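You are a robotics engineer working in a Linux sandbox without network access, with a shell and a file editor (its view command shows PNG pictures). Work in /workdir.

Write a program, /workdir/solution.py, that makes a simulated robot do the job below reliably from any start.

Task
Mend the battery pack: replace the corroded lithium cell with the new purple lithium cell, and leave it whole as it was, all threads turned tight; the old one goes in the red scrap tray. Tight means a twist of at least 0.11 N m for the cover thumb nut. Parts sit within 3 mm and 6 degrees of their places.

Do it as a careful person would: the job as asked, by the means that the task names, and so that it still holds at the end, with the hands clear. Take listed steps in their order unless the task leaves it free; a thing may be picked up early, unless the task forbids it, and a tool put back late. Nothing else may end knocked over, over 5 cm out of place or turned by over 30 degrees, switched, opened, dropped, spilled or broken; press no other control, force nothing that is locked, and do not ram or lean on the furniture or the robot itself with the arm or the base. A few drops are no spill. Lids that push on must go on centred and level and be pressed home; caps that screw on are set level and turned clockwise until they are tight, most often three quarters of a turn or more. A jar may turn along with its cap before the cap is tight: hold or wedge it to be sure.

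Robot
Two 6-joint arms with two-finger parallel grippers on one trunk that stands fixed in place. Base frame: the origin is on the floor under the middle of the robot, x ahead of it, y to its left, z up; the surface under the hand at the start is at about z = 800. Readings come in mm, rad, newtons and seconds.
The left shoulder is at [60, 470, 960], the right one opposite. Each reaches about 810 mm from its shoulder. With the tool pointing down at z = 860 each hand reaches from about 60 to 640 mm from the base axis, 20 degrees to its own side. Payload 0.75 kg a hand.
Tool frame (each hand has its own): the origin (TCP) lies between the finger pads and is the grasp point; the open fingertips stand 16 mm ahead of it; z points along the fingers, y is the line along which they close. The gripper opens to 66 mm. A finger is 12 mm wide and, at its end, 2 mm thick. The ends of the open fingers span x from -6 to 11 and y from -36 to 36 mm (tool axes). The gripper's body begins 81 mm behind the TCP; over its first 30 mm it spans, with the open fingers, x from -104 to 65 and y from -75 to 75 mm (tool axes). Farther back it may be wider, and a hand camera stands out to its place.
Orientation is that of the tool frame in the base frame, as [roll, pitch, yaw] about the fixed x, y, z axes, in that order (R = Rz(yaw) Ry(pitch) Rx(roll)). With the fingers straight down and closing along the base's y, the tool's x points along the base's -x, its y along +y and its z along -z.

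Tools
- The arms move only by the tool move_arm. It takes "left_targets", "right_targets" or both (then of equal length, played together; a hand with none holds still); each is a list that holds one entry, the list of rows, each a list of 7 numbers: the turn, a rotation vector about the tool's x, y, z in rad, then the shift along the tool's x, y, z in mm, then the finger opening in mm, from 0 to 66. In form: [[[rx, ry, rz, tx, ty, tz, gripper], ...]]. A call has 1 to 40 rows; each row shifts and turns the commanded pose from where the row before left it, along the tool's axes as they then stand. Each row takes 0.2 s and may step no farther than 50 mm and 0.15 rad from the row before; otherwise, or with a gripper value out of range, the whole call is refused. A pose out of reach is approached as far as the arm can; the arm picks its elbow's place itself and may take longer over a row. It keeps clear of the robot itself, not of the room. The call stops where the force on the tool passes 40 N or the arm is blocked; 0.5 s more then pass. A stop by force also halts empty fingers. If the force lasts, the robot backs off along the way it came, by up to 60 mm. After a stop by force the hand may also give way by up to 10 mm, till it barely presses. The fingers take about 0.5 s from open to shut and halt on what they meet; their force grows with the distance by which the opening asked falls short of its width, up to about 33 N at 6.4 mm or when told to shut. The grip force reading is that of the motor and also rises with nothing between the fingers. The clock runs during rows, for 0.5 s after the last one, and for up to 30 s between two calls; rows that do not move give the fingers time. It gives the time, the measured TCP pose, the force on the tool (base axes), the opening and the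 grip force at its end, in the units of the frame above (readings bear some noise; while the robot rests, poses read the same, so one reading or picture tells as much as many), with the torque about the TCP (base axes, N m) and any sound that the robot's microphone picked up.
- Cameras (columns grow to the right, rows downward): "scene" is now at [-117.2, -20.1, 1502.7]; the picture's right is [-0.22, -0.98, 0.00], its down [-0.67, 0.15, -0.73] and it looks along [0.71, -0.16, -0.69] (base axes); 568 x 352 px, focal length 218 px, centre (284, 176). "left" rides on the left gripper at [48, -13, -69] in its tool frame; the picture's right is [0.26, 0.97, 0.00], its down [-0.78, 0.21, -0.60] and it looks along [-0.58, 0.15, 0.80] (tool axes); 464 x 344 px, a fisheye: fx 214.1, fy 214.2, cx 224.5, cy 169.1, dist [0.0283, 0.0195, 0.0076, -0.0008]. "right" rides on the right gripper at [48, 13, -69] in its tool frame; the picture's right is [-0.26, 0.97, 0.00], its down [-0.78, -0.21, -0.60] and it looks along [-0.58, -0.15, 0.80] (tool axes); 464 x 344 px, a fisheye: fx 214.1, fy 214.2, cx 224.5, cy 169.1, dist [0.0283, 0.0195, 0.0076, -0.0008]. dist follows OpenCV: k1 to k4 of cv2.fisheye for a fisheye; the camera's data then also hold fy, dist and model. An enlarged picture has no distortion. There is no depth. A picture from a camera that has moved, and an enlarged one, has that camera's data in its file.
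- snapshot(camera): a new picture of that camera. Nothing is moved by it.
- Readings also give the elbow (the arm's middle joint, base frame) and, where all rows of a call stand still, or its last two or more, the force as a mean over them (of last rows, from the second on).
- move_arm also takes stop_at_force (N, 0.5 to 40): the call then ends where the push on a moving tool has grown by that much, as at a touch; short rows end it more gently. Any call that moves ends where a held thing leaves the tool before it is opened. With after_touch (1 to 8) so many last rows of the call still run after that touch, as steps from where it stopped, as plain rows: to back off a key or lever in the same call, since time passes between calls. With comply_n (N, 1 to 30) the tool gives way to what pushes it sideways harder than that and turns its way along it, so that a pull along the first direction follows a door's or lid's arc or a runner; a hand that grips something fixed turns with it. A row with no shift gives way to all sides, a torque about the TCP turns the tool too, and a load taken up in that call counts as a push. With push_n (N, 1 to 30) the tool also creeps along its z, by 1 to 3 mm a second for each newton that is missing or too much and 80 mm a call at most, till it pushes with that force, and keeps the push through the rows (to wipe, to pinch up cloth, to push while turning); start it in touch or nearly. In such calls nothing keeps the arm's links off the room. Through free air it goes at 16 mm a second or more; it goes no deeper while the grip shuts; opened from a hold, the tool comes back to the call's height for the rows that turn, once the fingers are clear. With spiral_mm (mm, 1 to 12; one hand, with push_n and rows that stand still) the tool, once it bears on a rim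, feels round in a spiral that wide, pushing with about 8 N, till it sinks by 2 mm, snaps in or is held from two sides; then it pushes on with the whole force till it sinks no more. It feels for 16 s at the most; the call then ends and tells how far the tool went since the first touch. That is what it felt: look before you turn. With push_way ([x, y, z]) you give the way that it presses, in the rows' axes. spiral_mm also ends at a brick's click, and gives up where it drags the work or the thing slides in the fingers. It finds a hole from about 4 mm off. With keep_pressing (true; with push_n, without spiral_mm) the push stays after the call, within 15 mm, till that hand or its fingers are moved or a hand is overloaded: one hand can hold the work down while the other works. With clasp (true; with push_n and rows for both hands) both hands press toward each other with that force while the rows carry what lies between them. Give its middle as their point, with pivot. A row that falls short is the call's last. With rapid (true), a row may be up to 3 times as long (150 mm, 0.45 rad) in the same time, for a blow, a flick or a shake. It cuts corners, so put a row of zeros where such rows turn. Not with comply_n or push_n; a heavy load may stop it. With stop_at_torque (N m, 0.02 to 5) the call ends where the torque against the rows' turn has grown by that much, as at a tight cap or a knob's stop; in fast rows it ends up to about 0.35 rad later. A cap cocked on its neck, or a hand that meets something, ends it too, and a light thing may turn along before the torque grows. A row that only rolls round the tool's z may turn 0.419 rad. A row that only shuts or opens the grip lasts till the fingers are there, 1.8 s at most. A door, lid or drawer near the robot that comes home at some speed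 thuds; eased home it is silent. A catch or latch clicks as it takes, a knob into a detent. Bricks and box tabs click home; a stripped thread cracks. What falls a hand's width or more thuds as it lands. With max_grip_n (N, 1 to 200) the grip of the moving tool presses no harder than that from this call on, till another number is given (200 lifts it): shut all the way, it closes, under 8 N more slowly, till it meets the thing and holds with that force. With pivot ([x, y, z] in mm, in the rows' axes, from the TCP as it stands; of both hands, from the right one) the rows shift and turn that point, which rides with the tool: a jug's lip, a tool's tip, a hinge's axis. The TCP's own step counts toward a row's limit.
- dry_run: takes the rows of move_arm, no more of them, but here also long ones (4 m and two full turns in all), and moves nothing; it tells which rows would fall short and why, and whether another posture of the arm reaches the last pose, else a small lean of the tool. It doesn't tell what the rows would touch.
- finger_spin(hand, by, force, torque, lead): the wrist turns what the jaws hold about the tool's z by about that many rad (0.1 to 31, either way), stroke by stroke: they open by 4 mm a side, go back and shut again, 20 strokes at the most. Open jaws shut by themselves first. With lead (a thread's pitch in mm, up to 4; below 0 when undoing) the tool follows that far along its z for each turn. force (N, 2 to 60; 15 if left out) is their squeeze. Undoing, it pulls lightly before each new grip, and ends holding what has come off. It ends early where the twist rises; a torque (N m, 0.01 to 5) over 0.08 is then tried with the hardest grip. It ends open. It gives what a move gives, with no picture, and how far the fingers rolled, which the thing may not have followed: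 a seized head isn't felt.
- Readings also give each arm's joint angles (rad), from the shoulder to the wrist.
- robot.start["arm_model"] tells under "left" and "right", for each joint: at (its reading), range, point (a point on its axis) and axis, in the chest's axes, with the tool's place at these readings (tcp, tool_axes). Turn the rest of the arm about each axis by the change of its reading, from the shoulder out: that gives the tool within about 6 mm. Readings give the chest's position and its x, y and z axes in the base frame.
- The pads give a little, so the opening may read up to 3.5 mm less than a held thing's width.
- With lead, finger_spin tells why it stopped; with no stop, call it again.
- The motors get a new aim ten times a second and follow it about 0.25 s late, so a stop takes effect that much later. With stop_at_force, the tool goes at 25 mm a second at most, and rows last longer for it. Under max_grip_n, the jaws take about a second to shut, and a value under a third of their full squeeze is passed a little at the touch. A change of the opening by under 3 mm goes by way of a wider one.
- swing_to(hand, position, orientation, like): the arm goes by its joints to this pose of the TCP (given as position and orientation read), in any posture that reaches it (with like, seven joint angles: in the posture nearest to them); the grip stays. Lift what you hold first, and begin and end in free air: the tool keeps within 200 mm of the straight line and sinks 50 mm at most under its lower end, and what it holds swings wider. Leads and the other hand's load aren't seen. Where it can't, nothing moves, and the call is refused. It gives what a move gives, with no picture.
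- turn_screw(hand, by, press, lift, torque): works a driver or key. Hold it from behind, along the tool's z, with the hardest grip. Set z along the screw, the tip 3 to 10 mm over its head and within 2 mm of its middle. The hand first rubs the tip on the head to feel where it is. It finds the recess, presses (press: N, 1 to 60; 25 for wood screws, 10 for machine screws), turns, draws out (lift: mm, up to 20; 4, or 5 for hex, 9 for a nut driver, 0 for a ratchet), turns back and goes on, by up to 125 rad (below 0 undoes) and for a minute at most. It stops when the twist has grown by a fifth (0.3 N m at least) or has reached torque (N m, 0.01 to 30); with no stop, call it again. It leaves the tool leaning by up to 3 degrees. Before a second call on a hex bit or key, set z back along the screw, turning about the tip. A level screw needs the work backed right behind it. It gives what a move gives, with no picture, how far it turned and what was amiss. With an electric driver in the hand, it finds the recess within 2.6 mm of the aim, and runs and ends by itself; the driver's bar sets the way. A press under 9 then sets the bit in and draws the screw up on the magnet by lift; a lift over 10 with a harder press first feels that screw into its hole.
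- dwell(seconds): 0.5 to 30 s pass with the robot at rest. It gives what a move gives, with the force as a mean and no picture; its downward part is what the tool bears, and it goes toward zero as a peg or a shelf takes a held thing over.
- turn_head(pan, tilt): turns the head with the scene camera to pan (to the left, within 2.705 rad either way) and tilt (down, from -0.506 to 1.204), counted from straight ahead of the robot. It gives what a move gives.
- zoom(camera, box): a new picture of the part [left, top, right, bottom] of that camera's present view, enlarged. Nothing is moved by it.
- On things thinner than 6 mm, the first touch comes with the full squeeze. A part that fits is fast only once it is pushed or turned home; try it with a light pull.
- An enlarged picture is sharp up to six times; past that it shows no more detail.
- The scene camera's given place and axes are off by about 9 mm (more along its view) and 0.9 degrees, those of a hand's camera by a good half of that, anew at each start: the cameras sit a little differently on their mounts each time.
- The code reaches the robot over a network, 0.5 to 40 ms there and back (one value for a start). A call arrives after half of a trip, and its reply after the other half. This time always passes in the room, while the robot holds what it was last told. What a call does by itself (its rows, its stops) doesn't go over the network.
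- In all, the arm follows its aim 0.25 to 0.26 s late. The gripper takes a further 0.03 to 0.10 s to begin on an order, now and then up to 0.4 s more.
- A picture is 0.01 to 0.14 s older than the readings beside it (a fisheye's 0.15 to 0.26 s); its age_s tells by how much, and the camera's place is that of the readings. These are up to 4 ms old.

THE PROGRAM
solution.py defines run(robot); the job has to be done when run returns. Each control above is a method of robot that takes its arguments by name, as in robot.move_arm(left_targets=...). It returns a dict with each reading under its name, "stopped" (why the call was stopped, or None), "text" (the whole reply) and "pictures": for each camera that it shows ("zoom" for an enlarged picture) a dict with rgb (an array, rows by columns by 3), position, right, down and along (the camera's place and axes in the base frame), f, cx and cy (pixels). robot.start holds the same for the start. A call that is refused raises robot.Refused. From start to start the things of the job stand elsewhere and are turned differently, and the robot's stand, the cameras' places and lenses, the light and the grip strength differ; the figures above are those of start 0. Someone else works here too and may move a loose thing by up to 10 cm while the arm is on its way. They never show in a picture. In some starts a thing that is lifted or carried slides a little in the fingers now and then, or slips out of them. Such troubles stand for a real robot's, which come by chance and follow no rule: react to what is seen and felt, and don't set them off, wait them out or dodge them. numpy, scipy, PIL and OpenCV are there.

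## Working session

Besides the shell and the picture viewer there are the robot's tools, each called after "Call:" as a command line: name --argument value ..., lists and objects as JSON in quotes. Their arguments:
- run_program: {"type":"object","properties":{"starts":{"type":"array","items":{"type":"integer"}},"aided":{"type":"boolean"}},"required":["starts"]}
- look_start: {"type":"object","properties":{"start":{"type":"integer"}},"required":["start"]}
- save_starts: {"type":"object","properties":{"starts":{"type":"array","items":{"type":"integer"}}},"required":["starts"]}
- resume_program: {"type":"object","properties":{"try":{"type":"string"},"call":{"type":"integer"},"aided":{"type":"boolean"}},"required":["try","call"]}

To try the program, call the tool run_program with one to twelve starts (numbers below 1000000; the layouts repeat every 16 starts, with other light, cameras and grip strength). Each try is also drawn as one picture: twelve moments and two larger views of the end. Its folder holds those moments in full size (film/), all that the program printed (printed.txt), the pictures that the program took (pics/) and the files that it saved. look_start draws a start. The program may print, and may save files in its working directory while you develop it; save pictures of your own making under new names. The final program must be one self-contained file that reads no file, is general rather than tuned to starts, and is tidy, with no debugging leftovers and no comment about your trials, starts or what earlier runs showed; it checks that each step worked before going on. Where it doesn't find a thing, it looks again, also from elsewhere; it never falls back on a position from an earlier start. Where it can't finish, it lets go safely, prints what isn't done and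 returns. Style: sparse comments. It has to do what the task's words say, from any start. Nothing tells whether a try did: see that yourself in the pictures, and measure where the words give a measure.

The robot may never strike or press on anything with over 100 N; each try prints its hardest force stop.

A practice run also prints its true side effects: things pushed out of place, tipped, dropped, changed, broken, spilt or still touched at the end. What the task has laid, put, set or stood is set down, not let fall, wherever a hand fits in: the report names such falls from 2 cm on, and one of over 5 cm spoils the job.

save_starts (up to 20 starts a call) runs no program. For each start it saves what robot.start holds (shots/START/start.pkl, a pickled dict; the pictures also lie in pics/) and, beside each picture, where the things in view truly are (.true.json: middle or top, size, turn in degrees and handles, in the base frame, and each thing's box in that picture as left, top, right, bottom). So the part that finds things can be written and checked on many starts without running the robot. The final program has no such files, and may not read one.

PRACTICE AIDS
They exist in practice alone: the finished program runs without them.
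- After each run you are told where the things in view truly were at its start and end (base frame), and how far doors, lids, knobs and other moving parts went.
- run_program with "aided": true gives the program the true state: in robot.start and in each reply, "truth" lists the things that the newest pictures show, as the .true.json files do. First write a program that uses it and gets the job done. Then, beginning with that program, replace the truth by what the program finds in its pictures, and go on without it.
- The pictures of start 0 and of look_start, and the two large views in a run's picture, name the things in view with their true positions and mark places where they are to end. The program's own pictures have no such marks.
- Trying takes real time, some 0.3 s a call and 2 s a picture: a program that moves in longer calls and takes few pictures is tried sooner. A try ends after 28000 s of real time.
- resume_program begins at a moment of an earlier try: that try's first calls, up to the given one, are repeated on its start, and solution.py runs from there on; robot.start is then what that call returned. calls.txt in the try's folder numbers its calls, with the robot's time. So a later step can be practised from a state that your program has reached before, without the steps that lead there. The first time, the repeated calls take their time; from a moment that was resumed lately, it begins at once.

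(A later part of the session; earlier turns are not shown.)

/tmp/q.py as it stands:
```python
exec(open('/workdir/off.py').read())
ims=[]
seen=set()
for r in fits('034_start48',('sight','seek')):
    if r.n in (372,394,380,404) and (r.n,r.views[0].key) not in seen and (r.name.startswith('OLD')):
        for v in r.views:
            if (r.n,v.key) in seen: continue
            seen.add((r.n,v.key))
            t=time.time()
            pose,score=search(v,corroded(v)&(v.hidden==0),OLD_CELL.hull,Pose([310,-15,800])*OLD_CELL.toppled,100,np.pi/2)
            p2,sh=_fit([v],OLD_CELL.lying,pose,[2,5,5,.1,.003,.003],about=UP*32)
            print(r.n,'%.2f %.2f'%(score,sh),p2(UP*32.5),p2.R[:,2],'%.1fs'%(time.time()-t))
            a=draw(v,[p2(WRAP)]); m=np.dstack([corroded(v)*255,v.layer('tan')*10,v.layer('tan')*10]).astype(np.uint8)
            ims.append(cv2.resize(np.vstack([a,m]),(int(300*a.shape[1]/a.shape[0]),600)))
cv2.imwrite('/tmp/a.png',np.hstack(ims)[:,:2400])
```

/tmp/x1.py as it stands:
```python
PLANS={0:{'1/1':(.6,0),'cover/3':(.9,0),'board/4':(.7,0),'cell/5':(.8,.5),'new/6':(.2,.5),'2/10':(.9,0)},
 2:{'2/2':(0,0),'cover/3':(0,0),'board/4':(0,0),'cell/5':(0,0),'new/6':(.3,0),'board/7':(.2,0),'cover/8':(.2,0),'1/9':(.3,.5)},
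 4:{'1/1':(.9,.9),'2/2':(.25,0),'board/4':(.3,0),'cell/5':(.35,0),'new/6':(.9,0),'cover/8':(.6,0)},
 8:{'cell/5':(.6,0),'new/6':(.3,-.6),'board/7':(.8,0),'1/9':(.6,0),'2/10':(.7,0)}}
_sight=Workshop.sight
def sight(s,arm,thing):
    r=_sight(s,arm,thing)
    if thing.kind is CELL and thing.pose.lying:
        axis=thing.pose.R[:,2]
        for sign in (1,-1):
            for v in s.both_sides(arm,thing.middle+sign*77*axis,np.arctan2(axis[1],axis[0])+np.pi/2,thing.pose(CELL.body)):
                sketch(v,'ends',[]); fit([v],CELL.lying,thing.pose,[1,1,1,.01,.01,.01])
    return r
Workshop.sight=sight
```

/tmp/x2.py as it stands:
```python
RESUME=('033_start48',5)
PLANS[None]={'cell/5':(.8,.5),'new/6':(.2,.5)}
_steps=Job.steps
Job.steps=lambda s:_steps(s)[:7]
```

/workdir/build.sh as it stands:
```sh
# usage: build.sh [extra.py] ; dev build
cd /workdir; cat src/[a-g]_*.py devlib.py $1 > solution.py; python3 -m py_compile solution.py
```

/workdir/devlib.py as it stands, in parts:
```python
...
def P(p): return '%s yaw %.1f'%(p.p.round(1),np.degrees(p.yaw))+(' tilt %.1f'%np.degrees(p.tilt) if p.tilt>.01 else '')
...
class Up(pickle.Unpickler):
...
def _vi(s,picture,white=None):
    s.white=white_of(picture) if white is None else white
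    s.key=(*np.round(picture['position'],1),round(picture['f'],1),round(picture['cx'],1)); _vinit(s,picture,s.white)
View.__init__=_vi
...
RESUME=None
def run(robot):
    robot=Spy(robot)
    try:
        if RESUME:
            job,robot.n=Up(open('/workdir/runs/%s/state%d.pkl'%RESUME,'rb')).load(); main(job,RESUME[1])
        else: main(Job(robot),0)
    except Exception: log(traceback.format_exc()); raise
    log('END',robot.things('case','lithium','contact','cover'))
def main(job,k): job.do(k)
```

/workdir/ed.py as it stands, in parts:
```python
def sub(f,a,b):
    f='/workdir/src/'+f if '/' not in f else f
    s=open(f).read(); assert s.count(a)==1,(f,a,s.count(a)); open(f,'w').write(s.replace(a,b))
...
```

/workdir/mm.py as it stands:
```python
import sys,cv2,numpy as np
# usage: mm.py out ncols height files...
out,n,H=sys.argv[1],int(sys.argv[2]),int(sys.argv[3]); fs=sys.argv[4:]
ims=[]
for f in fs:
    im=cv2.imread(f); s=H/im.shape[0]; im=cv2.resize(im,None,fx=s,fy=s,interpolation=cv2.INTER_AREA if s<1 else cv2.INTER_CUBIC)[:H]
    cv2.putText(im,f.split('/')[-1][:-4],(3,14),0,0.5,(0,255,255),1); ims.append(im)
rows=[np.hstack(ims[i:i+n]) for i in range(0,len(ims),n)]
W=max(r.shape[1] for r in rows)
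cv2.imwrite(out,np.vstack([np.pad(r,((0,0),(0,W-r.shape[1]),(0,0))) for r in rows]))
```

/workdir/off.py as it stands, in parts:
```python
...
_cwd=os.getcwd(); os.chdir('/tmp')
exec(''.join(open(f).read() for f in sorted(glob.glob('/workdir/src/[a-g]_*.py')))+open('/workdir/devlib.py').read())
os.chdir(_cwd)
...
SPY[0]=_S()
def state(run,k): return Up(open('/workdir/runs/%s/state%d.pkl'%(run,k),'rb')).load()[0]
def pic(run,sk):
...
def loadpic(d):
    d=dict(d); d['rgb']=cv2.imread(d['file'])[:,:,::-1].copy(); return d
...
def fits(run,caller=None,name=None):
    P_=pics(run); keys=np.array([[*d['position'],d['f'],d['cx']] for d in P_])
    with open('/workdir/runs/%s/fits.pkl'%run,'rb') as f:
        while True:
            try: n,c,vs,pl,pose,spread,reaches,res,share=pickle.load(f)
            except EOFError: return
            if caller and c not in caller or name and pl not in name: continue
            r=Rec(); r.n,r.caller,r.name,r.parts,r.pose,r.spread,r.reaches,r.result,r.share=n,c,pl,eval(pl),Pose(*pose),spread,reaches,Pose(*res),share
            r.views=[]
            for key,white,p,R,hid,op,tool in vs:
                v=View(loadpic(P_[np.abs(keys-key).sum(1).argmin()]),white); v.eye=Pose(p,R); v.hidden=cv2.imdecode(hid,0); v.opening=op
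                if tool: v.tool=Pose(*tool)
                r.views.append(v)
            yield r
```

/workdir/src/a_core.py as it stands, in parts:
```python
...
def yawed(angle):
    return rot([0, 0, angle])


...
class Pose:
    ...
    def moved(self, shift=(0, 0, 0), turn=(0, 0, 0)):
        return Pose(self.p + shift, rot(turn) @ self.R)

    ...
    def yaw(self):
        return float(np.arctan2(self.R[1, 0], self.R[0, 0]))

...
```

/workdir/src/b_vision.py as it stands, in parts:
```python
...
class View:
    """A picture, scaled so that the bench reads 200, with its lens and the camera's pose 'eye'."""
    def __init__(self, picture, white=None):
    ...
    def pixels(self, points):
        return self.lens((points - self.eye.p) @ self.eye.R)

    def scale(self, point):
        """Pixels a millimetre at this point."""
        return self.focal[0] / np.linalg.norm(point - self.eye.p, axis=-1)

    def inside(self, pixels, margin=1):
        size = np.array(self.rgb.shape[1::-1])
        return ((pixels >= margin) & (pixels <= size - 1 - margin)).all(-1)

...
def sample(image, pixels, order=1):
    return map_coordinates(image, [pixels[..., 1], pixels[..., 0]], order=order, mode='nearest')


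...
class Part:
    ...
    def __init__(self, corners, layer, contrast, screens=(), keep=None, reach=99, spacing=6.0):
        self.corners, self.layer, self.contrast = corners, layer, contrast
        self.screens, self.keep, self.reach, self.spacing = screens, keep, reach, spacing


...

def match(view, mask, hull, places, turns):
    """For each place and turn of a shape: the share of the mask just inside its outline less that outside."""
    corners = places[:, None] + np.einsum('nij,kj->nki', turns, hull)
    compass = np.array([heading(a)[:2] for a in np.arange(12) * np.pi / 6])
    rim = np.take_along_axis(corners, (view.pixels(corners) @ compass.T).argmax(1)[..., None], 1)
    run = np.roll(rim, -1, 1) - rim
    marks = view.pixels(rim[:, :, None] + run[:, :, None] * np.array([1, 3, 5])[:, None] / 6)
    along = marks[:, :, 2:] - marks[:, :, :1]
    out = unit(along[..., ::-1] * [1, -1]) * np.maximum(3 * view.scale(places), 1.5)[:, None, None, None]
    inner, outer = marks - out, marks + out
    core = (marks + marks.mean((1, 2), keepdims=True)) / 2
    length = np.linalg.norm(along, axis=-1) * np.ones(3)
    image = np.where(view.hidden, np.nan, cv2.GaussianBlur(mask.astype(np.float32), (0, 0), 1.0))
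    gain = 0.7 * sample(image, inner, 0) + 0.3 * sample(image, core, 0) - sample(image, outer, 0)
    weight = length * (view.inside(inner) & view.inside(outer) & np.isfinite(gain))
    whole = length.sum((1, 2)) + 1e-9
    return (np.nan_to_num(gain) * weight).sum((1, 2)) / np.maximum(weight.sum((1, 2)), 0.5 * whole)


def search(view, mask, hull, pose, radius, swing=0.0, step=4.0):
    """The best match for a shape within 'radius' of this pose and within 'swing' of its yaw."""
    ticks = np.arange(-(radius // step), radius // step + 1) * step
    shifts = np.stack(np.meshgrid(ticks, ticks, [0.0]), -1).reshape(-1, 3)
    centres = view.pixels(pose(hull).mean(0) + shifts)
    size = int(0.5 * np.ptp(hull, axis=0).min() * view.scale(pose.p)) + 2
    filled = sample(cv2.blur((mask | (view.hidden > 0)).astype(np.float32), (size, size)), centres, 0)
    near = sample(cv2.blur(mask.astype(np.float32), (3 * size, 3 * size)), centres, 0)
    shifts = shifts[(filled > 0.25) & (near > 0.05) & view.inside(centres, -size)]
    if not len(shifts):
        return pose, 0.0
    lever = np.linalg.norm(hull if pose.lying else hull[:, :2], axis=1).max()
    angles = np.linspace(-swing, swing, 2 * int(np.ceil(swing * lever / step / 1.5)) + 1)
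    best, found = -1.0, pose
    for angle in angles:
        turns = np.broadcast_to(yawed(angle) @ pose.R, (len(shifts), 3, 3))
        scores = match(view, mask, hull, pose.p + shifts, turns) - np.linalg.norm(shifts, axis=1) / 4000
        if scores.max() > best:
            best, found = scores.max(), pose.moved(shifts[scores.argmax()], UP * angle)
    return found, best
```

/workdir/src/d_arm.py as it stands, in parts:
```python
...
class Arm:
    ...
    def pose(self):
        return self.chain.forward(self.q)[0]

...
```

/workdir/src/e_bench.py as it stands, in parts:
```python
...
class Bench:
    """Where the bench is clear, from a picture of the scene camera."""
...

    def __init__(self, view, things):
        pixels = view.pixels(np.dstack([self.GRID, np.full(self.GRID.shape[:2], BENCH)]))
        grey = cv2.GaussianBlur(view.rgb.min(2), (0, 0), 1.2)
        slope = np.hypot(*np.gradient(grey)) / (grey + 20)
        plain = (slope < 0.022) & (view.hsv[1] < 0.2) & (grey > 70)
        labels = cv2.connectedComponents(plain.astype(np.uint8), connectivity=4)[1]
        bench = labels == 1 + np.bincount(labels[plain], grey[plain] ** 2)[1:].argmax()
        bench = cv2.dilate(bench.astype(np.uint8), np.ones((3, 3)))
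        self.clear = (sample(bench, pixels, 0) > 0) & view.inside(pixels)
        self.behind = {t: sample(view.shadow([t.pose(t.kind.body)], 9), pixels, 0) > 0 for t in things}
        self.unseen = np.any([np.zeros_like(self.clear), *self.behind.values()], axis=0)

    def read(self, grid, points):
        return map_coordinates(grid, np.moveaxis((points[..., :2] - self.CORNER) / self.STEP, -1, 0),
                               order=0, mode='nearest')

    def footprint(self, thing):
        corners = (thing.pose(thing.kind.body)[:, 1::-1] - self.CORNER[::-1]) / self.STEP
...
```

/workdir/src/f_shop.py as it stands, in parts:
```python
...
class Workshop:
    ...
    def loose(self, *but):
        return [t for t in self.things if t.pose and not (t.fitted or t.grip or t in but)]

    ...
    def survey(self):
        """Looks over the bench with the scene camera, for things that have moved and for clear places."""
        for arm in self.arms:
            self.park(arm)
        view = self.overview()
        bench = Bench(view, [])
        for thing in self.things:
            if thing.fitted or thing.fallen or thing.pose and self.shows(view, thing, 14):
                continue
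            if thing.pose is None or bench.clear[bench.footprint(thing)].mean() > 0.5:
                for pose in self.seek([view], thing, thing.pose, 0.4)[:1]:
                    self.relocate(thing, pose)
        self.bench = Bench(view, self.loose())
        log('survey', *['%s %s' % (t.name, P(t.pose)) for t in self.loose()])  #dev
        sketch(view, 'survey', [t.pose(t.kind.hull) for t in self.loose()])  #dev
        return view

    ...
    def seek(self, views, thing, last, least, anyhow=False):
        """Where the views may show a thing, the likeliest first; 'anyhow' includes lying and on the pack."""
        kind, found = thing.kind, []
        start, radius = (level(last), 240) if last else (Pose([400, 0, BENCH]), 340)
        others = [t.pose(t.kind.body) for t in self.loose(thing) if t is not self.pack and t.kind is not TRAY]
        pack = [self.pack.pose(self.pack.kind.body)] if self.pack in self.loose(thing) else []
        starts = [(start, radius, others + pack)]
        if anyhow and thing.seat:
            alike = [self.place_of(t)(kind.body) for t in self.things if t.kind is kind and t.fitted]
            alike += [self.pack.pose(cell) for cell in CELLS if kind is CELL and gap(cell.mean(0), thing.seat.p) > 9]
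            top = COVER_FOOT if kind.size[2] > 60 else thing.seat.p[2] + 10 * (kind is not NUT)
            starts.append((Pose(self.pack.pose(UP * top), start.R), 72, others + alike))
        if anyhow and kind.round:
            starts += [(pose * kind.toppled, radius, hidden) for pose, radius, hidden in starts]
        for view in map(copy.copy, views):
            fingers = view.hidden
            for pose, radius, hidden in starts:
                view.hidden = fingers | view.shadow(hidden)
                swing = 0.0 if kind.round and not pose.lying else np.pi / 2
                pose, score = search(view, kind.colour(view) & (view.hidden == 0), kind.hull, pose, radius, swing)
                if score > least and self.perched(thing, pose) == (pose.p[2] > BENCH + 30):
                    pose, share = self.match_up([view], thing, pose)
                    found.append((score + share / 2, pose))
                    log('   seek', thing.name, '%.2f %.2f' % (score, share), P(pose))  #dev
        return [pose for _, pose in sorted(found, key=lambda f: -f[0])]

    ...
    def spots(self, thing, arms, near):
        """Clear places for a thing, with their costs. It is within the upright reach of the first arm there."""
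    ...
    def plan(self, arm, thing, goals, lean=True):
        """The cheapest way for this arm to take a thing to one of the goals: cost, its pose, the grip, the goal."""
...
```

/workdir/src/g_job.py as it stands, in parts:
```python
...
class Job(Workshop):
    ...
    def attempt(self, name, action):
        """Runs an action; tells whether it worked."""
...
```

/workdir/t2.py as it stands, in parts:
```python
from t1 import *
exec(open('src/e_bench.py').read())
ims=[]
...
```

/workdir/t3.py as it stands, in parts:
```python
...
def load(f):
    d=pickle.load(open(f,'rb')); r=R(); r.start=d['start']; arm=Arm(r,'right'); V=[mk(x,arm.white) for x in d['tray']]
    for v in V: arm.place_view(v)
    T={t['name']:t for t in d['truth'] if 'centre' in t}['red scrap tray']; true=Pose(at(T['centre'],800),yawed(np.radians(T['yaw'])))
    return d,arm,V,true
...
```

View /tmp/a.png

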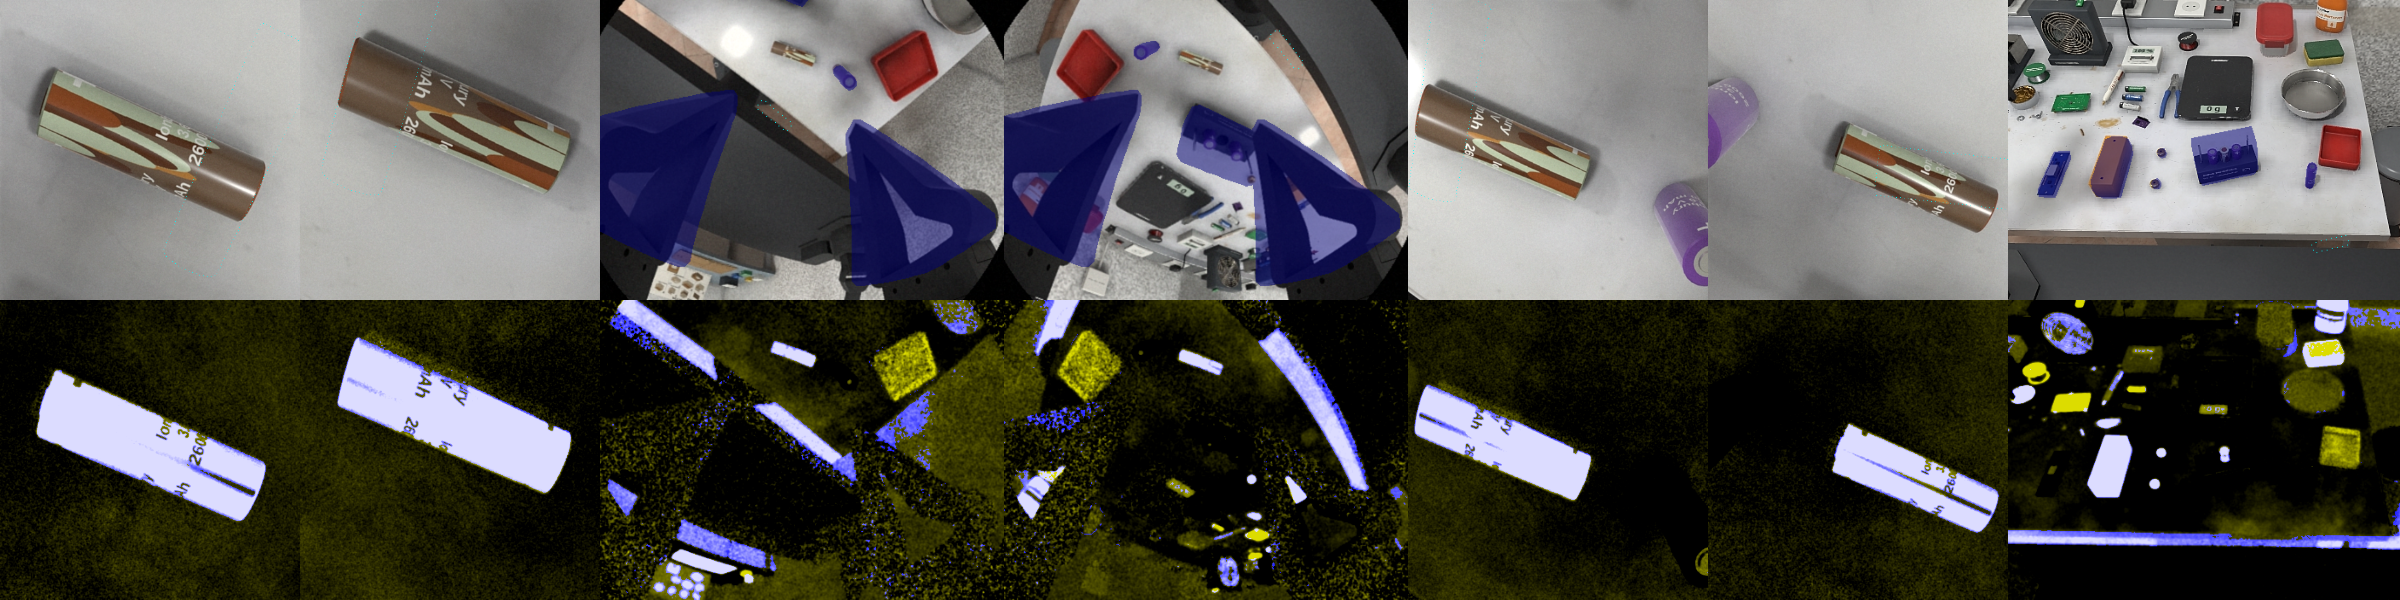

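```bash
cd /workdir && cat > /tmp/e9.py <<'E'
import sys; sys.path.insert(0,'/workdir')
from ed import *
s=open('/workdir/src/b_vision.py').read()
i=s.index('def search(')
s=s[:i]+'''def search(view, mask, hull, pose, radius, swing=0.0, step=4.0, allowed=None):
    """The best match for a shape within 'radius' of this pose and within 'swing' of its yaw."""
    ticks = np.arange(-(radius // step), radius // step + 1) * step
    shifts = np.stack(np.meshgrid(ticks, ticks, [0.0]), -1).reshape(-1, 3)
    middle = pose(hull).mean(0)
    if allowed:
        shifts = shifts[allowed(middle + shifts)]
    centres = view.pixels(middle + shifts)
    size = int(0.5 * np.ptp(hull, axis=0).min() * view.scale(pose.p)) + 2
    filled = sample(cv2.blur((mask | (view.hidden > 0)).astype(np.float32), (size, size)), centres, 0)
    near = sample(cv2.blur(mask.astype(np.float32), (3 * size, 3 * size)), centres, 0)
    shifts = shifts[(filled > 0.25) & (near > 0.05) & view.inside(centres, -size)]
    if not len(shifts):
        return pose, 0.0
    lever = np.linalg.norm((pose(hull) - middle)[:, :2], axis=1).max()
    best, found = -1.0, pose
    for angle in np.linspace(-swing, swing, 2 * int(np.ceil(swing * lever / step / 1.5)) + 1):
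        turned = Pose(middle, yawed(angle)) * pose.moved(-middle)
        scores = match(view, mask, turned(hull), shifts) - np.linalg.norm(shifts, axis=1) / 4000
        if scores.max() > best:
            best, found = scores.max(), turned.moved(shifts[scores.argmax()])
    return found, best
'''
open('/workdir/src/b_vision.py','w').write(s)
sub('b_vision.py','''def match(view, mask, hull, places, turns):
    """For each place and turn of a shape: the share of the mask just inside its outline less that outside."""
    corners = places[:, None] + np.einsum('nij,kj->nki', turns, hull)
''','''def match(view, mask, shape, shifts):
    """For each shift of a shape: the share of the mask just inside its outline less that outside."""
    corners = shifts[:, None] + shape
''')
sub('b_vision.py',"3 * view.scale(places), 1.5)","3 * view.scale(corners.mean(1)), 1.5)")
sub('e_bench.py','''    def __init__(self, view, things):''','''    def __init__(self, view, things, before=None):''')
sub('e_bench.py','''self.behind.values()], axis=0)
''','''self.behind.values()], axis=0)
        self.ever = self.clear | self.unseen | (before.ever if before else False)

    def open(self, points):
        """Whether these places are on the part of the bench that is not always cluttered."""
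        return self.read(cv2.dilate(self.ever.astype(np.uint8), np.ones((3, 3))), points) > 0
''')
sub('f_shop.py',"self.bench = Bench(view, self.loose())","self.bench = Bench(view, self.loose(), self.bench)")
sub('f_shop.py',"""                pose, score = search(view, kind.colour(view) & (view.hidden == 0), kind.hull, pose, radius, swing)
""","""                pose, score = search(view, kind.colour(view) & (view.hidden == 0), kind.hull, pose, radius, swing,
                                     allowed=last and self.bench.open)
""")
sub('/workdir/devlib.py',"round(picture['cx'],1)); _vinit","round(picture['cx'],1),int(np.asarray(picture['rgb'],np.int64).sum())); _vinit")
sub('/workdir/off.py',"""                v=View(loadpic(P_[np.abs(keys-key).sum(1).argmin()]),white);""","""                d=np.abs(keys-key[:5]).sum(1); c=[loadpic(P_[i]) for i in np.where(d<d.min()+.3)[0]]
                v=View(min(c,key=lambda p:abs(int(p['rgb'].astype(np.int64).sum())-key[5])) if len(key)>5 else c[-1],white);""")
sub('/workdir/off.py',"def state(run,k): return Up(open('/workdir/runs/%s/state%d.pkl'%(run,k),'rb')).load()[0]","def state(run,k): return Up(open('/workdir/runs/%s/%s.pkl'%(run,k if isinstance(k,str) else 'state%d'%k),'rb')).load()[0]")
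sub('/workdir/devlib.py',"""job,robot.n=Up(open('/workdir/runs/%s/state%d.pkl'%RESUME,'rb')).load(); main(job,RESUME[1])""","""job,robot.n=Up(open('/workdir/runs/%s/%s.pkl'%(RESUME[0],RESUME[2] if RESUME[2:] else 'state%d'%RESUME[1]),'rb')).load()
            if not hasattr(job.bench,'ever'): job.bench.ever=job.bench.clear|job.bench.unseen
            if RESUME[2:]: job.attempt('resumed',job.recover)
            main(job,RESUME[1])""")
E
python3 /tmp/e9.py; python3 /tmp/q.py; ls runs/034_start48/*.pkl; sed -n '357,362p' runs/034_start48/calls.txt | cut -c1-150
```

```text
372 0.94 0.88 [313.21 -13.16 809.31] [ 0.35 -0.94 -0.  ] 0.1s
372 0.98 0.80 [313.55 -12.54 809.58] [ 0.35 -0.94  0.  ] 0.1s
380 0.94 1.00 [313.73 -12.67 808.77] [ 0.35 -0.94  0.  ] 0.1s
380 0.91 1.00 [313.   -14.26 808.54] [ 0.36 -0.93  0.  ] 0.1s
394 0.93 0.77 [313.71 -12.91 809.16] [ 0.35 -0.94 -0.  ] 0.1s
394 0.96 0.83 [313.54 -13.28 808.3 ] [ 0.35 -0.94  0.  ] 0.1s
404 0.81 1.00 [312.6  -13.69 808.86] [ 0.35 -0.94 -0.  ] 0.1s
runs/034_start48/fits.pkl
runs/034_start48/state5.pkl
runs/034_start48/trouble359.pkl
runs/034_start48/trouble435.pkl
runs/034_start48/trouble508.pkl
runs/034_start48/trouble581.pkl
runs/034_start48/trouble654.pkl
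357 428.2 s move_arm
358 429.6 s move_arm
359 430.5 s move_arm
360 431.2 s move_arm
361 432.1 s move_arm
362 432.9 s move_arm
```

```bash
cd /workdir && cat x_drop.py /tmp/x1.py /tmp/x2.py > /tmp/x.py && sh build.sh /tmp/x.py
```

```text
(no output)
```

Call:
resume_program --try "033_start48" --call 333 --aided true

```text
start 48: the program ran to its end; ended at 898 s after 416 calls; force stops 0; side effects: none; picture: runs/035_start48/film.png
truly, at the start (base frame, mm): battery case middle [356.0, 79.0, 849.0], turned -86.0 degrees; purple lithium cell middle [330.0, -83.0, 832.0], turned 130.0 degrees; orange battery cover middle [356.0, 79.0, 865.0], turned -86.0 degrees; cover thumb nut middle [353.0, 125.0, 894.0], turned -86.0 degrees; cover thumb nut middle [360.0, 32.0, 894.0], turned -86.0 degrees; red scrap tray top [421.0, -153.0, 804.0], turned -9.0 degrees; red scrap tray middle [421.0, -153.0, 812.0], turned -9.0 degrees; parts scale tare button middle [524.0, 75.0, 819.0], slid to -0.0 (shut 0.0, open 2.0); purple spare board middle [495.0, 295.0, 804.0], turned -113.0 degrees; pliers middle [581.0, 229.0, 807.0], turned 2.0 degrees; silver rechargeable cell middle [540.0, 330.0, 807.0], turned 169.0 degrees; parts scale middle [610.0, 130.0, 809.0], turned -90.0 degrees; blue rechargeable cell middle [570.0, 330.0, 807.0], turned 174.0 degrees; steel parts dish middle [570.0, -100.0, 821.0], turned -90.0 degrees; green rechargeable cell middle [600.0, 330.0, 807.0], turned -180.0 degrees; flux pen middle [604.0, 387.0, 807.0], turned -97.0 degrees
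truly, at the end (base frame, mm): battery case middle [363.0, 90.0, 849.0], turned -74.0 degrees; purple lithium cell middle [356.0, 113.0, 838.0], turned -74.0 degrees; purple lithium cell middle [333.0, -72.0, 809.0], turned 162.0 degrees; purple lithium cell middle [369.0, 67.0, 838.0], turned -74.0 degrees; blue contact board middle [350.0, 445.0, 807.0], turned 0.0 degrees; orange battery cover middle [355.0, 320.0, 823.0], turned 0.0 degrees; cover thumb nut middle [404.0, 232.0, 805.0], turned 113.0 degrees; cover thumb nut middle [324.0, 230.0, 805.0], turned 158.0 degrees; corroded lithium cell middle [420.0, -160.0, 813.0], turned 80.0 degrees; red scrap tray top [423.0, -152.0, 804.0], turned -9.0 degrees; purple spare board middle [495.0, 295.0, 804.0], turned -113.0 degrees; wing nut middle [508.0, 535.0, 807.0], turned -50.0 degrees; red scrap tray middle [423.0, -152.0, 812.0], turned -9.0 degrees; silver rechargeable cell middle [540.0, 330.0, 807.0], turned 169.0 degrees; large washer middle [503.0, 575.0, 801.0], turned -10.0 degrees; circuit board with a cold joint middle [550.0, 470.0, 806.0], turned -84.0 degrees
truly, parts that move: parts scale tare button slides from 0 (shut) to 2 (open) mm: -0 at the start, -0 to -0 on the way, -0 at the end; top drawer unit drawer slides from 0 (shut) to 455 (open) mm: 0 at the start, 0 to 0 on the way, 0 at the end
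putting the corroded cell in the scrap tray: the corroded cell left the fingers
putting in the new cell: the new cell left the fingers
putting in the new cell: neither hand can move the new cell
putting in the new cell: the fingers did not get round the new cell
putting in the new cell: the fingers did not get round the new cell
putting in the new cell: the fingers did not get round the new cell
putting in the new cell: the fingers did not get round the new cell
not done: putting in the new cell
```

```bash
cd /workdir; R=runs/035_start48; grep -v "shows\|survey" $R/log.txt | cut -c1-170 | head -90
```

```text
 396.6 #333 PLAN None {'cell/5': (0.8, 0.5), 'new/6': (0.2, 0.5)}
 396.6 #333 CHECKPOINT 5 call 333 cpu 0 [('tery case', [364.0, 88.0, 849.0], -74.0, 0), ('hium cell', [358.0, 111.0, 838.0], -74.0, 0), ('hium cell', [330.0, -83.0, 832.0
 396.6 #333 == putting the corroded cell in the scrap tray
 409.0 #343 sight left the pack [377.2  89.7 799.7] yaw -74.5 share [0.83 0.83 0.14] moved [-0.5   0.81 -0.93]
 409.0 #343 purple [(np.float64(1.0), 24.0), (np.float64(0.0), 0.0), (np.float64(0.859375), -24.0)]
 413.9 #347 confirm the pack 0.99 [0.24 0.26 0.19]
 417.4 #350 grasp the corroded cell miss [-0.06  0.12 -0.02] q [ 0.91  0.57  1.39  0.    1.18 -0.39] lean 0.00
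 426.4 #356       NOTE move_arm None ['left hand out of reach, approached as far as the arm can: row 4 (row 4: the arm is stretched; short by 1.0 mm and 0.105 rad)']
 426.4 #356 DROP cell/5 0.8 0.5 [307.8  -2.3 859.3] yaw -69.4
 427.9 #357       NOTE move_arm None ['left hand out of reach, approached as far as the arm can: row 4 (row 4: the arm is stretched; short by 22.0 mm and 0.0 rad)']
 430.5 #359 TROUBLE putting the corroded cell in the scrap tray the corroded cell left the fingers
 446.7 #372 sight left the corroded cell [312.7 -18.  790.9] yaw -69.4 share [0.14 0.1  0.09] moved [ 2.52 -4.8  -9.12]
 453.6 #380    seek the corroded cell 0.55 0.31 [320.9 -30.3 799.8] yaw -69.4
 453.6 #380    seek the corroded cell 0.91 1.00 [304.3  13.  809. ] yaw -73.0 tilt 90.0
 453.6 #380    seek the corroded cell 0.48 0.44 [299.5  -2.2 800.3] yaw -68.3
 453.6 #380    seek the corroded cell 0.88 1.00 [303.6  11.3 808.7] yaw 30.1 tilt 90.0
 460.1 #387 sight left the corroded cell [304.   12.8 808.3] yaw -68.7 tilt 89.8 share [0.78 0.78 0.78] moved [-0.28 -0.23 -0.73]
 460.1 #387 TRUTH [('tery case', [363.0, 90.0, 849.0], -74.0, 0), ('hium cell', [356.0, 113.0, 838.0], -74.0, 0), ('hium cell', [330.0, -83.0, 832.0], 130.0, 0), ('hium c
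 466.6 #390 move the corroded cell [   inf 247.89]
 492.9 #419 calibrated right [ 429.1 -152.9  800. ] yaw -9.6 [-0.09 -0.23  0.15  0.34  1.01  5.11] [ 8.56  0.38 -9.15] [  71.77 -468.58  958.81] share 0.81
 502.3 #426 sight right the corroded cell [300.5  10.9 809.5] yaw -71.2 tilt 89.6 share [0.81 0.81 0.82] moved [-3.56 -1.93  1.25]
 512.2 #431 confirm the corroded cell 0.84 [-0.46  0.69 -1.16]
 516.3 #436 grasp the corroded cell miss [ 0.51  0.07 -0.31] q [ 1.05  0.65  1.41 -0.    1.08  2.31] lean 0.01
 524.7 #443 regard the corroded cell share 0.31 [ 4.84 -0.78 -0.41] [ 1.76 -4.74  0.02] grip [54.37 -0.78 14.18]
 527.5 #445 put the corroded cell [ 397.  -147.4  813. ] yaw -8.7 tilt 90.0 height 0.0
 538.8 #456 sight right the scrap tray [ 430.8 -151.2  800. ] yaw -9.5 share [0.97 0.97 0.97] moved [1.69 1.62 0.05]
 545.2 #463 sight right the corroded cell [ 395.5 -153.8  814.9] yaw -4.9 tilt 89.7 share [0.14 0.74 0.74] moved [-2.88 -8.02  1.9 ]
 545.2 #463 CHECKPOINT 6 call 463 cpu 6 [('tery case', [363.0, 90.0, 849.0], -74.0, 0), ('hium cell', [356.0, 113.0, 838.0], -74.0, 0), ('hium cell', [330.0, -83.0, 832.0
 545.2 #463 == putting in the new cell
 550.7 #466 move the new cell [17.57  5.7 ]
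 561.5 #473 sight right the new cell [338.8 -83.3 800.3] yaw -1.7 share [0.92 0.92 0.92] moved [-2.59 -0.56  0.58]
 566.4 #477 confirm the new cell 0.94 [ 0.11  1.33 -0.81]
 569.2 #480 grasp the new cell miss [-0.21  0.03  0.5 ] q [ 0.97  0.52  1.49 -0.    1.13 -0.18] lean 0.01
 574.6 #485 DROP new/6 0.2 0.5 [336.8 -84.8 814.2] yaw 66.1
 578.4 #488 TROUBLE putting in the new cell the new cell left the fingers
 594.1 #501 sight right the new cell [336.3 -93.5 795.1] yaw 67.4 share [0.12 0.1  0.15] moved [ -3.49 -21.2   -4.88]
 601.1 #509    seek the new cell 0.47 0.16 [337.8 -94.8 799.2] yaw 67.7
 601.1 #509    seek the new cell 0.80 1.00 [ 330.  -101.3  806.8] yaw 93.5 tilt 90.0
 601.1 #509    seek the new cell 0.39 0.18 [326.9 -81.  799.7] yaw 66.8
 601.1 #509    seek the new cell 0.84 1.00 [ 330.8 -102.7  807.3] yaw 37.8 tilt 90.0
 601.1 #509    seek the new cell 0.46 0.15 [336.6  61.  852.7] yaw -93.0 tilt 90.0
 607.5 #516 sight right the new cell [ 330.6 -102.   809.2] yaw 70.6 tilt 89.8 share [0.84 0.84 0.83] moved [-0.18  0.7   1.87]
 621.3 #530 move the new cell [819.66 431.09]
 621.3 #530 TRUTH [('tery case', [363.0, 90.0, 849.0], -74.0, 0), ('hium cell', [356.0, 113.0, 838.0], -74.0, 0), ('hium cell', [333.0, -72.0, 809.0], 162.0, 90), ('hium 
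 621.3 #530 TROUBLE putting in the new cell neither hand can move the new cell
 637.8 #540 sight right the new cell [ 330.5 -102.   810.1] yaw 73.6 tilt 89.8 share [0.82 0.82 0.82] moved [-0.15  0.05  0.93]
 651.6 #554 move the new cell [491.22 156.83]
 662.1 #561 sight right the new cell [ 330.6 -101.7  810. ] yaw 74.2 tilt 89.6 share [0.82 0.8  0.82] moved [ 0.05  0.31 -0.05]
 685.5 #579 confirm the new cell 0.98 [ 0.64  1.38 -3.42]
 687.1 #580 grasp the new cell miss [ -3.04  -4.34 -25.17] q [ 0.99  0.67  1.38  0.    1.09 -0.26] lean 0.01
 687.9 #581 TRUTH [('tery case', [363.0, 90.0, 849.0], -74.0, 0), ('hium cell', [356.0, 113.0, 838.0], -74.0, 0), ('hium cell', [333.0, -72.0, 809.0], 162.0, 90), ('hium 
 687.9 #581 TROUBLE putting in the new cell the fingers did not get round the new cell
 704.3 #594 sight right the new cell [ 330.5 -102.   809.2] yaw 87.1 tilt 89.9 share [0.9 0.9 0.9] moved [-0.01 -0.3  -0.84]
 718.3 #608 move the new cell [504.42 156.81]
 729.3 #615 sight right the new cell [ 330.4 -101.8  809.5] yaw 78.9 tilt 89.6 share [0.86 0.86 0.86] moved [-0.12  0.13  0.28]
 753.0 #633 confirm the new cell 0.99 [ 0.8   1.44 -2.85]
 754.5 #634 grasp the new cell miss [ -1.62  -3.58 -27.37] q [ 0.99  0.67  1.38  0.    1.09 -0.26] lean 0.01
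 755.5 #635 TRUTH [('tery case', [363.0, 90.0, 849.0], -74.0, 0), ('hium cell', [356.0, 113.0, 838.0], -74.0, 0), ('hium cell', [333.0, -72.0, 809.0], 162.0, 90), ('hium 
 755.5 #635 TROUBLE putting in the new cell the fingers did not get round the new cell
 771.9 #648 sight right the new cell [ 330.7 -102.   809. ] yaw 82.7 tilt 89.7 share [0.93 0.93 0.91] moved [ 0.26 -0.16 -0.51]
 785.9 #662 move the new cell [500.56 156.9 ]
 796.4 #669 sight right the new cell [ 330.6 -101.9  808.6] yaw 92.4 tilt 89.8 share [0.93 0.93 0.93] moved [-0.13  0.05 -0.33]
 820.0 #687 confirm the new cell 0.99 [ 0.65  1.66 -1.76]
 821.5 #688 grasp the new cell miss [ -2.15  -5.78 -28.05] q [ 0.99  0.67  1.38  0.    1.09 -0.26] lean 0.00
 822.5 #689 TRUTH [('tery case', [363.0, 90.0, 849.0], -74.0, 0), ('hium cell', [356.0, 113.0, 838.0], -74.0, 0), ('hium cell', [333.0, -72.0, 809.0], 162.0, 90), ('hium 
 822.5 #689 TROUBLE putting in the new cell the fingers did not get round the new cell
 839.1 #702 sight right the new cell [ 330.6 -102.   808.6] yaw 101.5 tilt 89.8 share [0.95 0.95 0.95] moved [ 0.03 -0.06 -0.06]
 853.1 #716 move the new cell [510.   156.86]
 864.4 #723 sight right the new cell [ 330.7 -101.9  808.8] yaw 92.3 tilt 89.7 share [0.91 0.91 0.91] moved [0.09 0.05 0.22]
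 888.0 #741 confirm the new cell 0.98 [ 0.59  1.69 -1.91]
 889.7 #742 grasp the new cell miss [ -1.08  -4.72 -27.5 ] q [ 0.98  0.67  1.38  0.    1.09 -0.26] lean 0.01
 890.6 #743 TRUTH [('tery case', [363.0, 90.0, 849.0], -74.0, 0), ('hium cell', [356.0, 113.0, 838.0], -74.0, 0), ('hium cell', [333.0, -72.0, 809.0], 162.0, 90), ('hium 
 890.6 #743 TROUBLE putting in the new cell the fingers did not get round the new cell
 897.9 #749 END [('tery case', [363.0, 90.0, 849.0], -74.0, 0), ('hium cell', [356.0, 113.0, 838.0], -74.0, 0), ('hium cell', [333.0, -72.0, 809.0], 162.0, 90), ('hium ce
```

```bash
cd /workdir && R=runs/035_start48; python3 mm.py /tmp/a.png 4 340 $(ls $R/*ends* | head -4) $R/k0579* $R/k0443* $R/k0463* ; ls $R/film | head -20 | tr '\n' ' '
```

```text
00_395s.png 01_417s.png 02_467s.png 03_491s.png 04_545s.png 05_575s.png 06_639s.png 07_675s.png 08_751s.png 09_791s.png 10_878s.png 11_898s.png 
```

View /tmp/a.png

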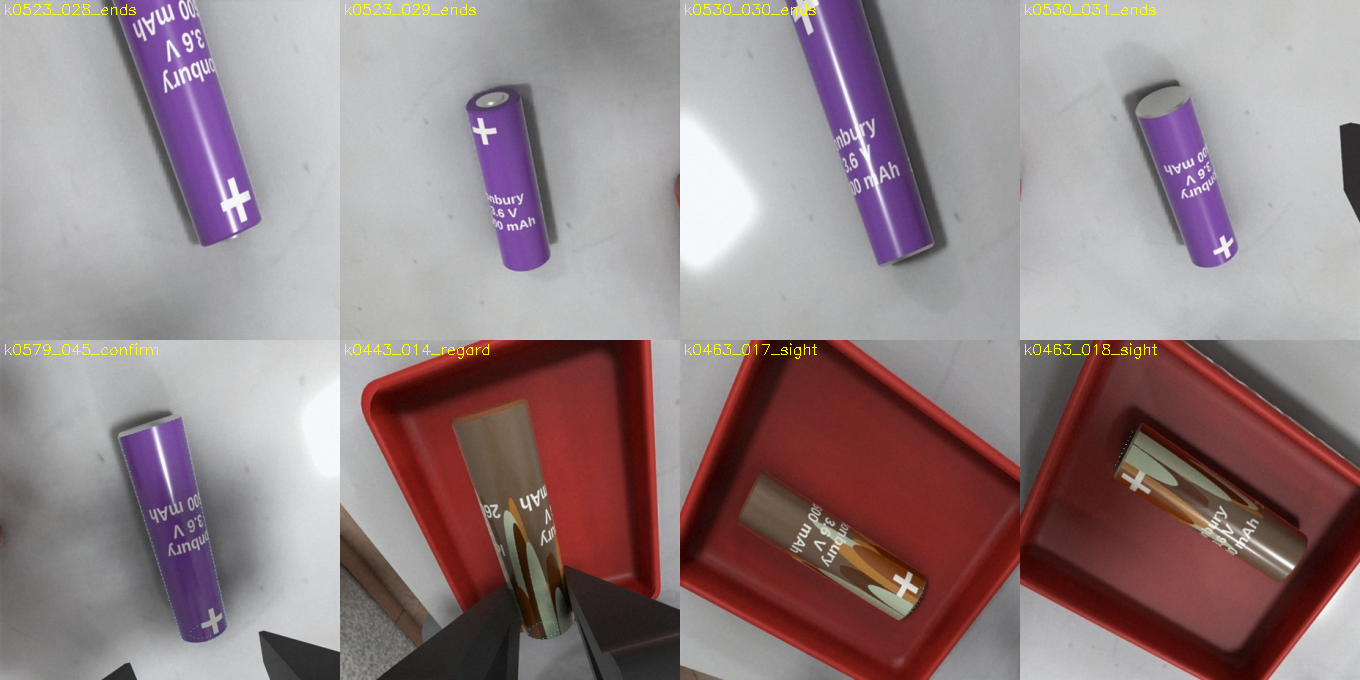

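```bash
cd /workdir && R=runs/035_start48; python3 mm.py /tmp/a.png 2 480 $R/film/07* $R/film/08* $R/k0540*survey* $R/k0533*survey* 2>/dev/null; sed -n '570,582p' $R/calls.txt; cat > /tmp/q.py <<'E'
exec(open('/workdir/off.py').read())
j=state('035_start48','trouble581')
a=j.arms[1]; print(P(a.pose),a.trim,a.force,a.opening,a.q,P(a.aim),P(a.reading))
print(P(j.new.pose), j.new.pose.R[:,2])
for arm in j.arms:
    g=j.spots(j.new,[j.arm,arm],j.new.pose.p)
    print(len(g),sorted(set(np.round([c for _,c in g]))))
    c,s,gr,go=j.plan(arm,j.new,g)
    if s: print(c,P(s*gr),(s*gr).R[:,0],P(go))
E
python3 /tmp/q.py
```

```text
570 672.0 s move_arm
571 672.7 s move_arm
572 672.8 s zoom
573 675.3 s move_arm
574 676.0 s move_arm
575 676.0 s zoom
576 683.0 s move_arm
577 684.8 s move_arm
578 685.5 s move_arm
579 685.5 s zoom
580 687.1 s move_arm
581 687.9 s move_arm
582 688.6 s move_arm
[352.2 -44.6 871.7] yaw -108.4 tilt 176.1 [ 0. -0.  0. -0.  0. -0.] [ 0.2 -0.2 -3.8] 38.0 [ 0.99  0.58  1.35 -0.    1.14 -0.26] [343.6 -39.9 877.2] yaw -103.0 tilt 174.4 [343.  -42.7 871.9] yaw -103.1 tilt 175.1
[ 330.6 -101.7  810. ] yaw 74.2 tilt 89.6 [0.32 0.95 0.01]
96 [np.float64(6.0), np.float64(14.0), np.float64(26.0), np.float64(156.0), np.float64(164.0), np.float64(176.0)]
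485.20459394297984 [348.6 -48.6 819.4] yaw -108.8 tilt 164.9 [-0.31 -0.91  0.26] [334.  -35.6 809. ] yaw -157.5 tilt 90.0
96 [np.float64(6.0), np.float64(14.0), np.float64(26.0), np.float64(156.0), np.float64(164.0), np.float64(176.0)]
156.88549438286353 [347.7 -51.1 820.4] yaw -108.8 tilt 179.6 [-0.32 -0.95 -0.01] [291.6 -78.  809. ] yaw 67.5 tilt 90.0
```

View /tmp/a.png

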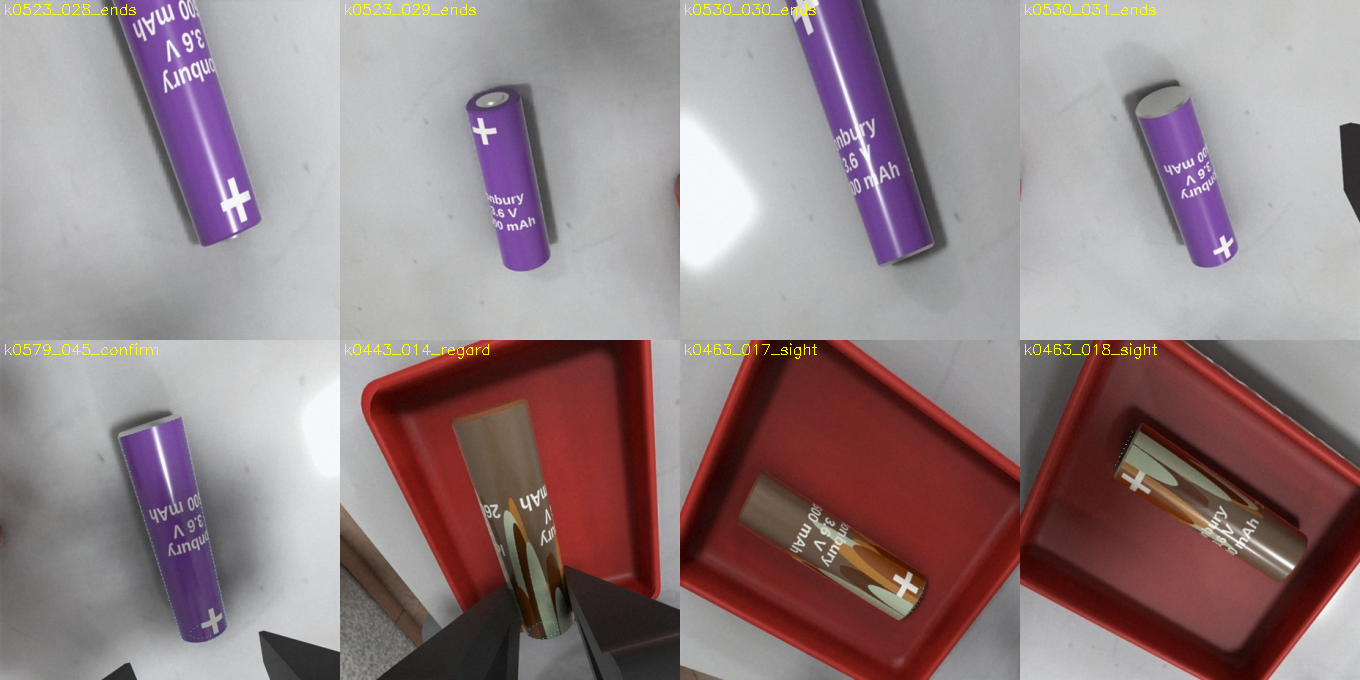

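```bash
cd /workdir && R=runs/035_start48; rm /tmp/a.png; python3 mm.py /tmp/a.png 2 500 $R/film/08* $R/film/10* $(ls $R/*survey* | tail -1); grep -n "#57[6-9]\|#58[0-1]" $R/log.txt | cut -c1-200
```

```text
121: 685.5 #579 confirm the new cell 0.98 [ 0.64  1.38 -3.42]
122: 687.1 #580 grasp the new cell miss [ -3.04  -4.34 -25.17] q [ 0.99  0.67  1.38  0.    1.09 -0.26] lean 0.01
123: 687.9 #581 TRUTH [('tery case', [363.0, 90.0, 849.0], -74.0, 0), ('hium cell', [356.0, 113.0, 838.0], -74.0, 0), ('hium cell', [333.0, -72.0, 809.0], 162.0, 90), ('hium cell', [369.0, 67.0, 838.0
124: 687.9 #581 TROUBLE putting in the new cell the fingers did not get round the new cell
```

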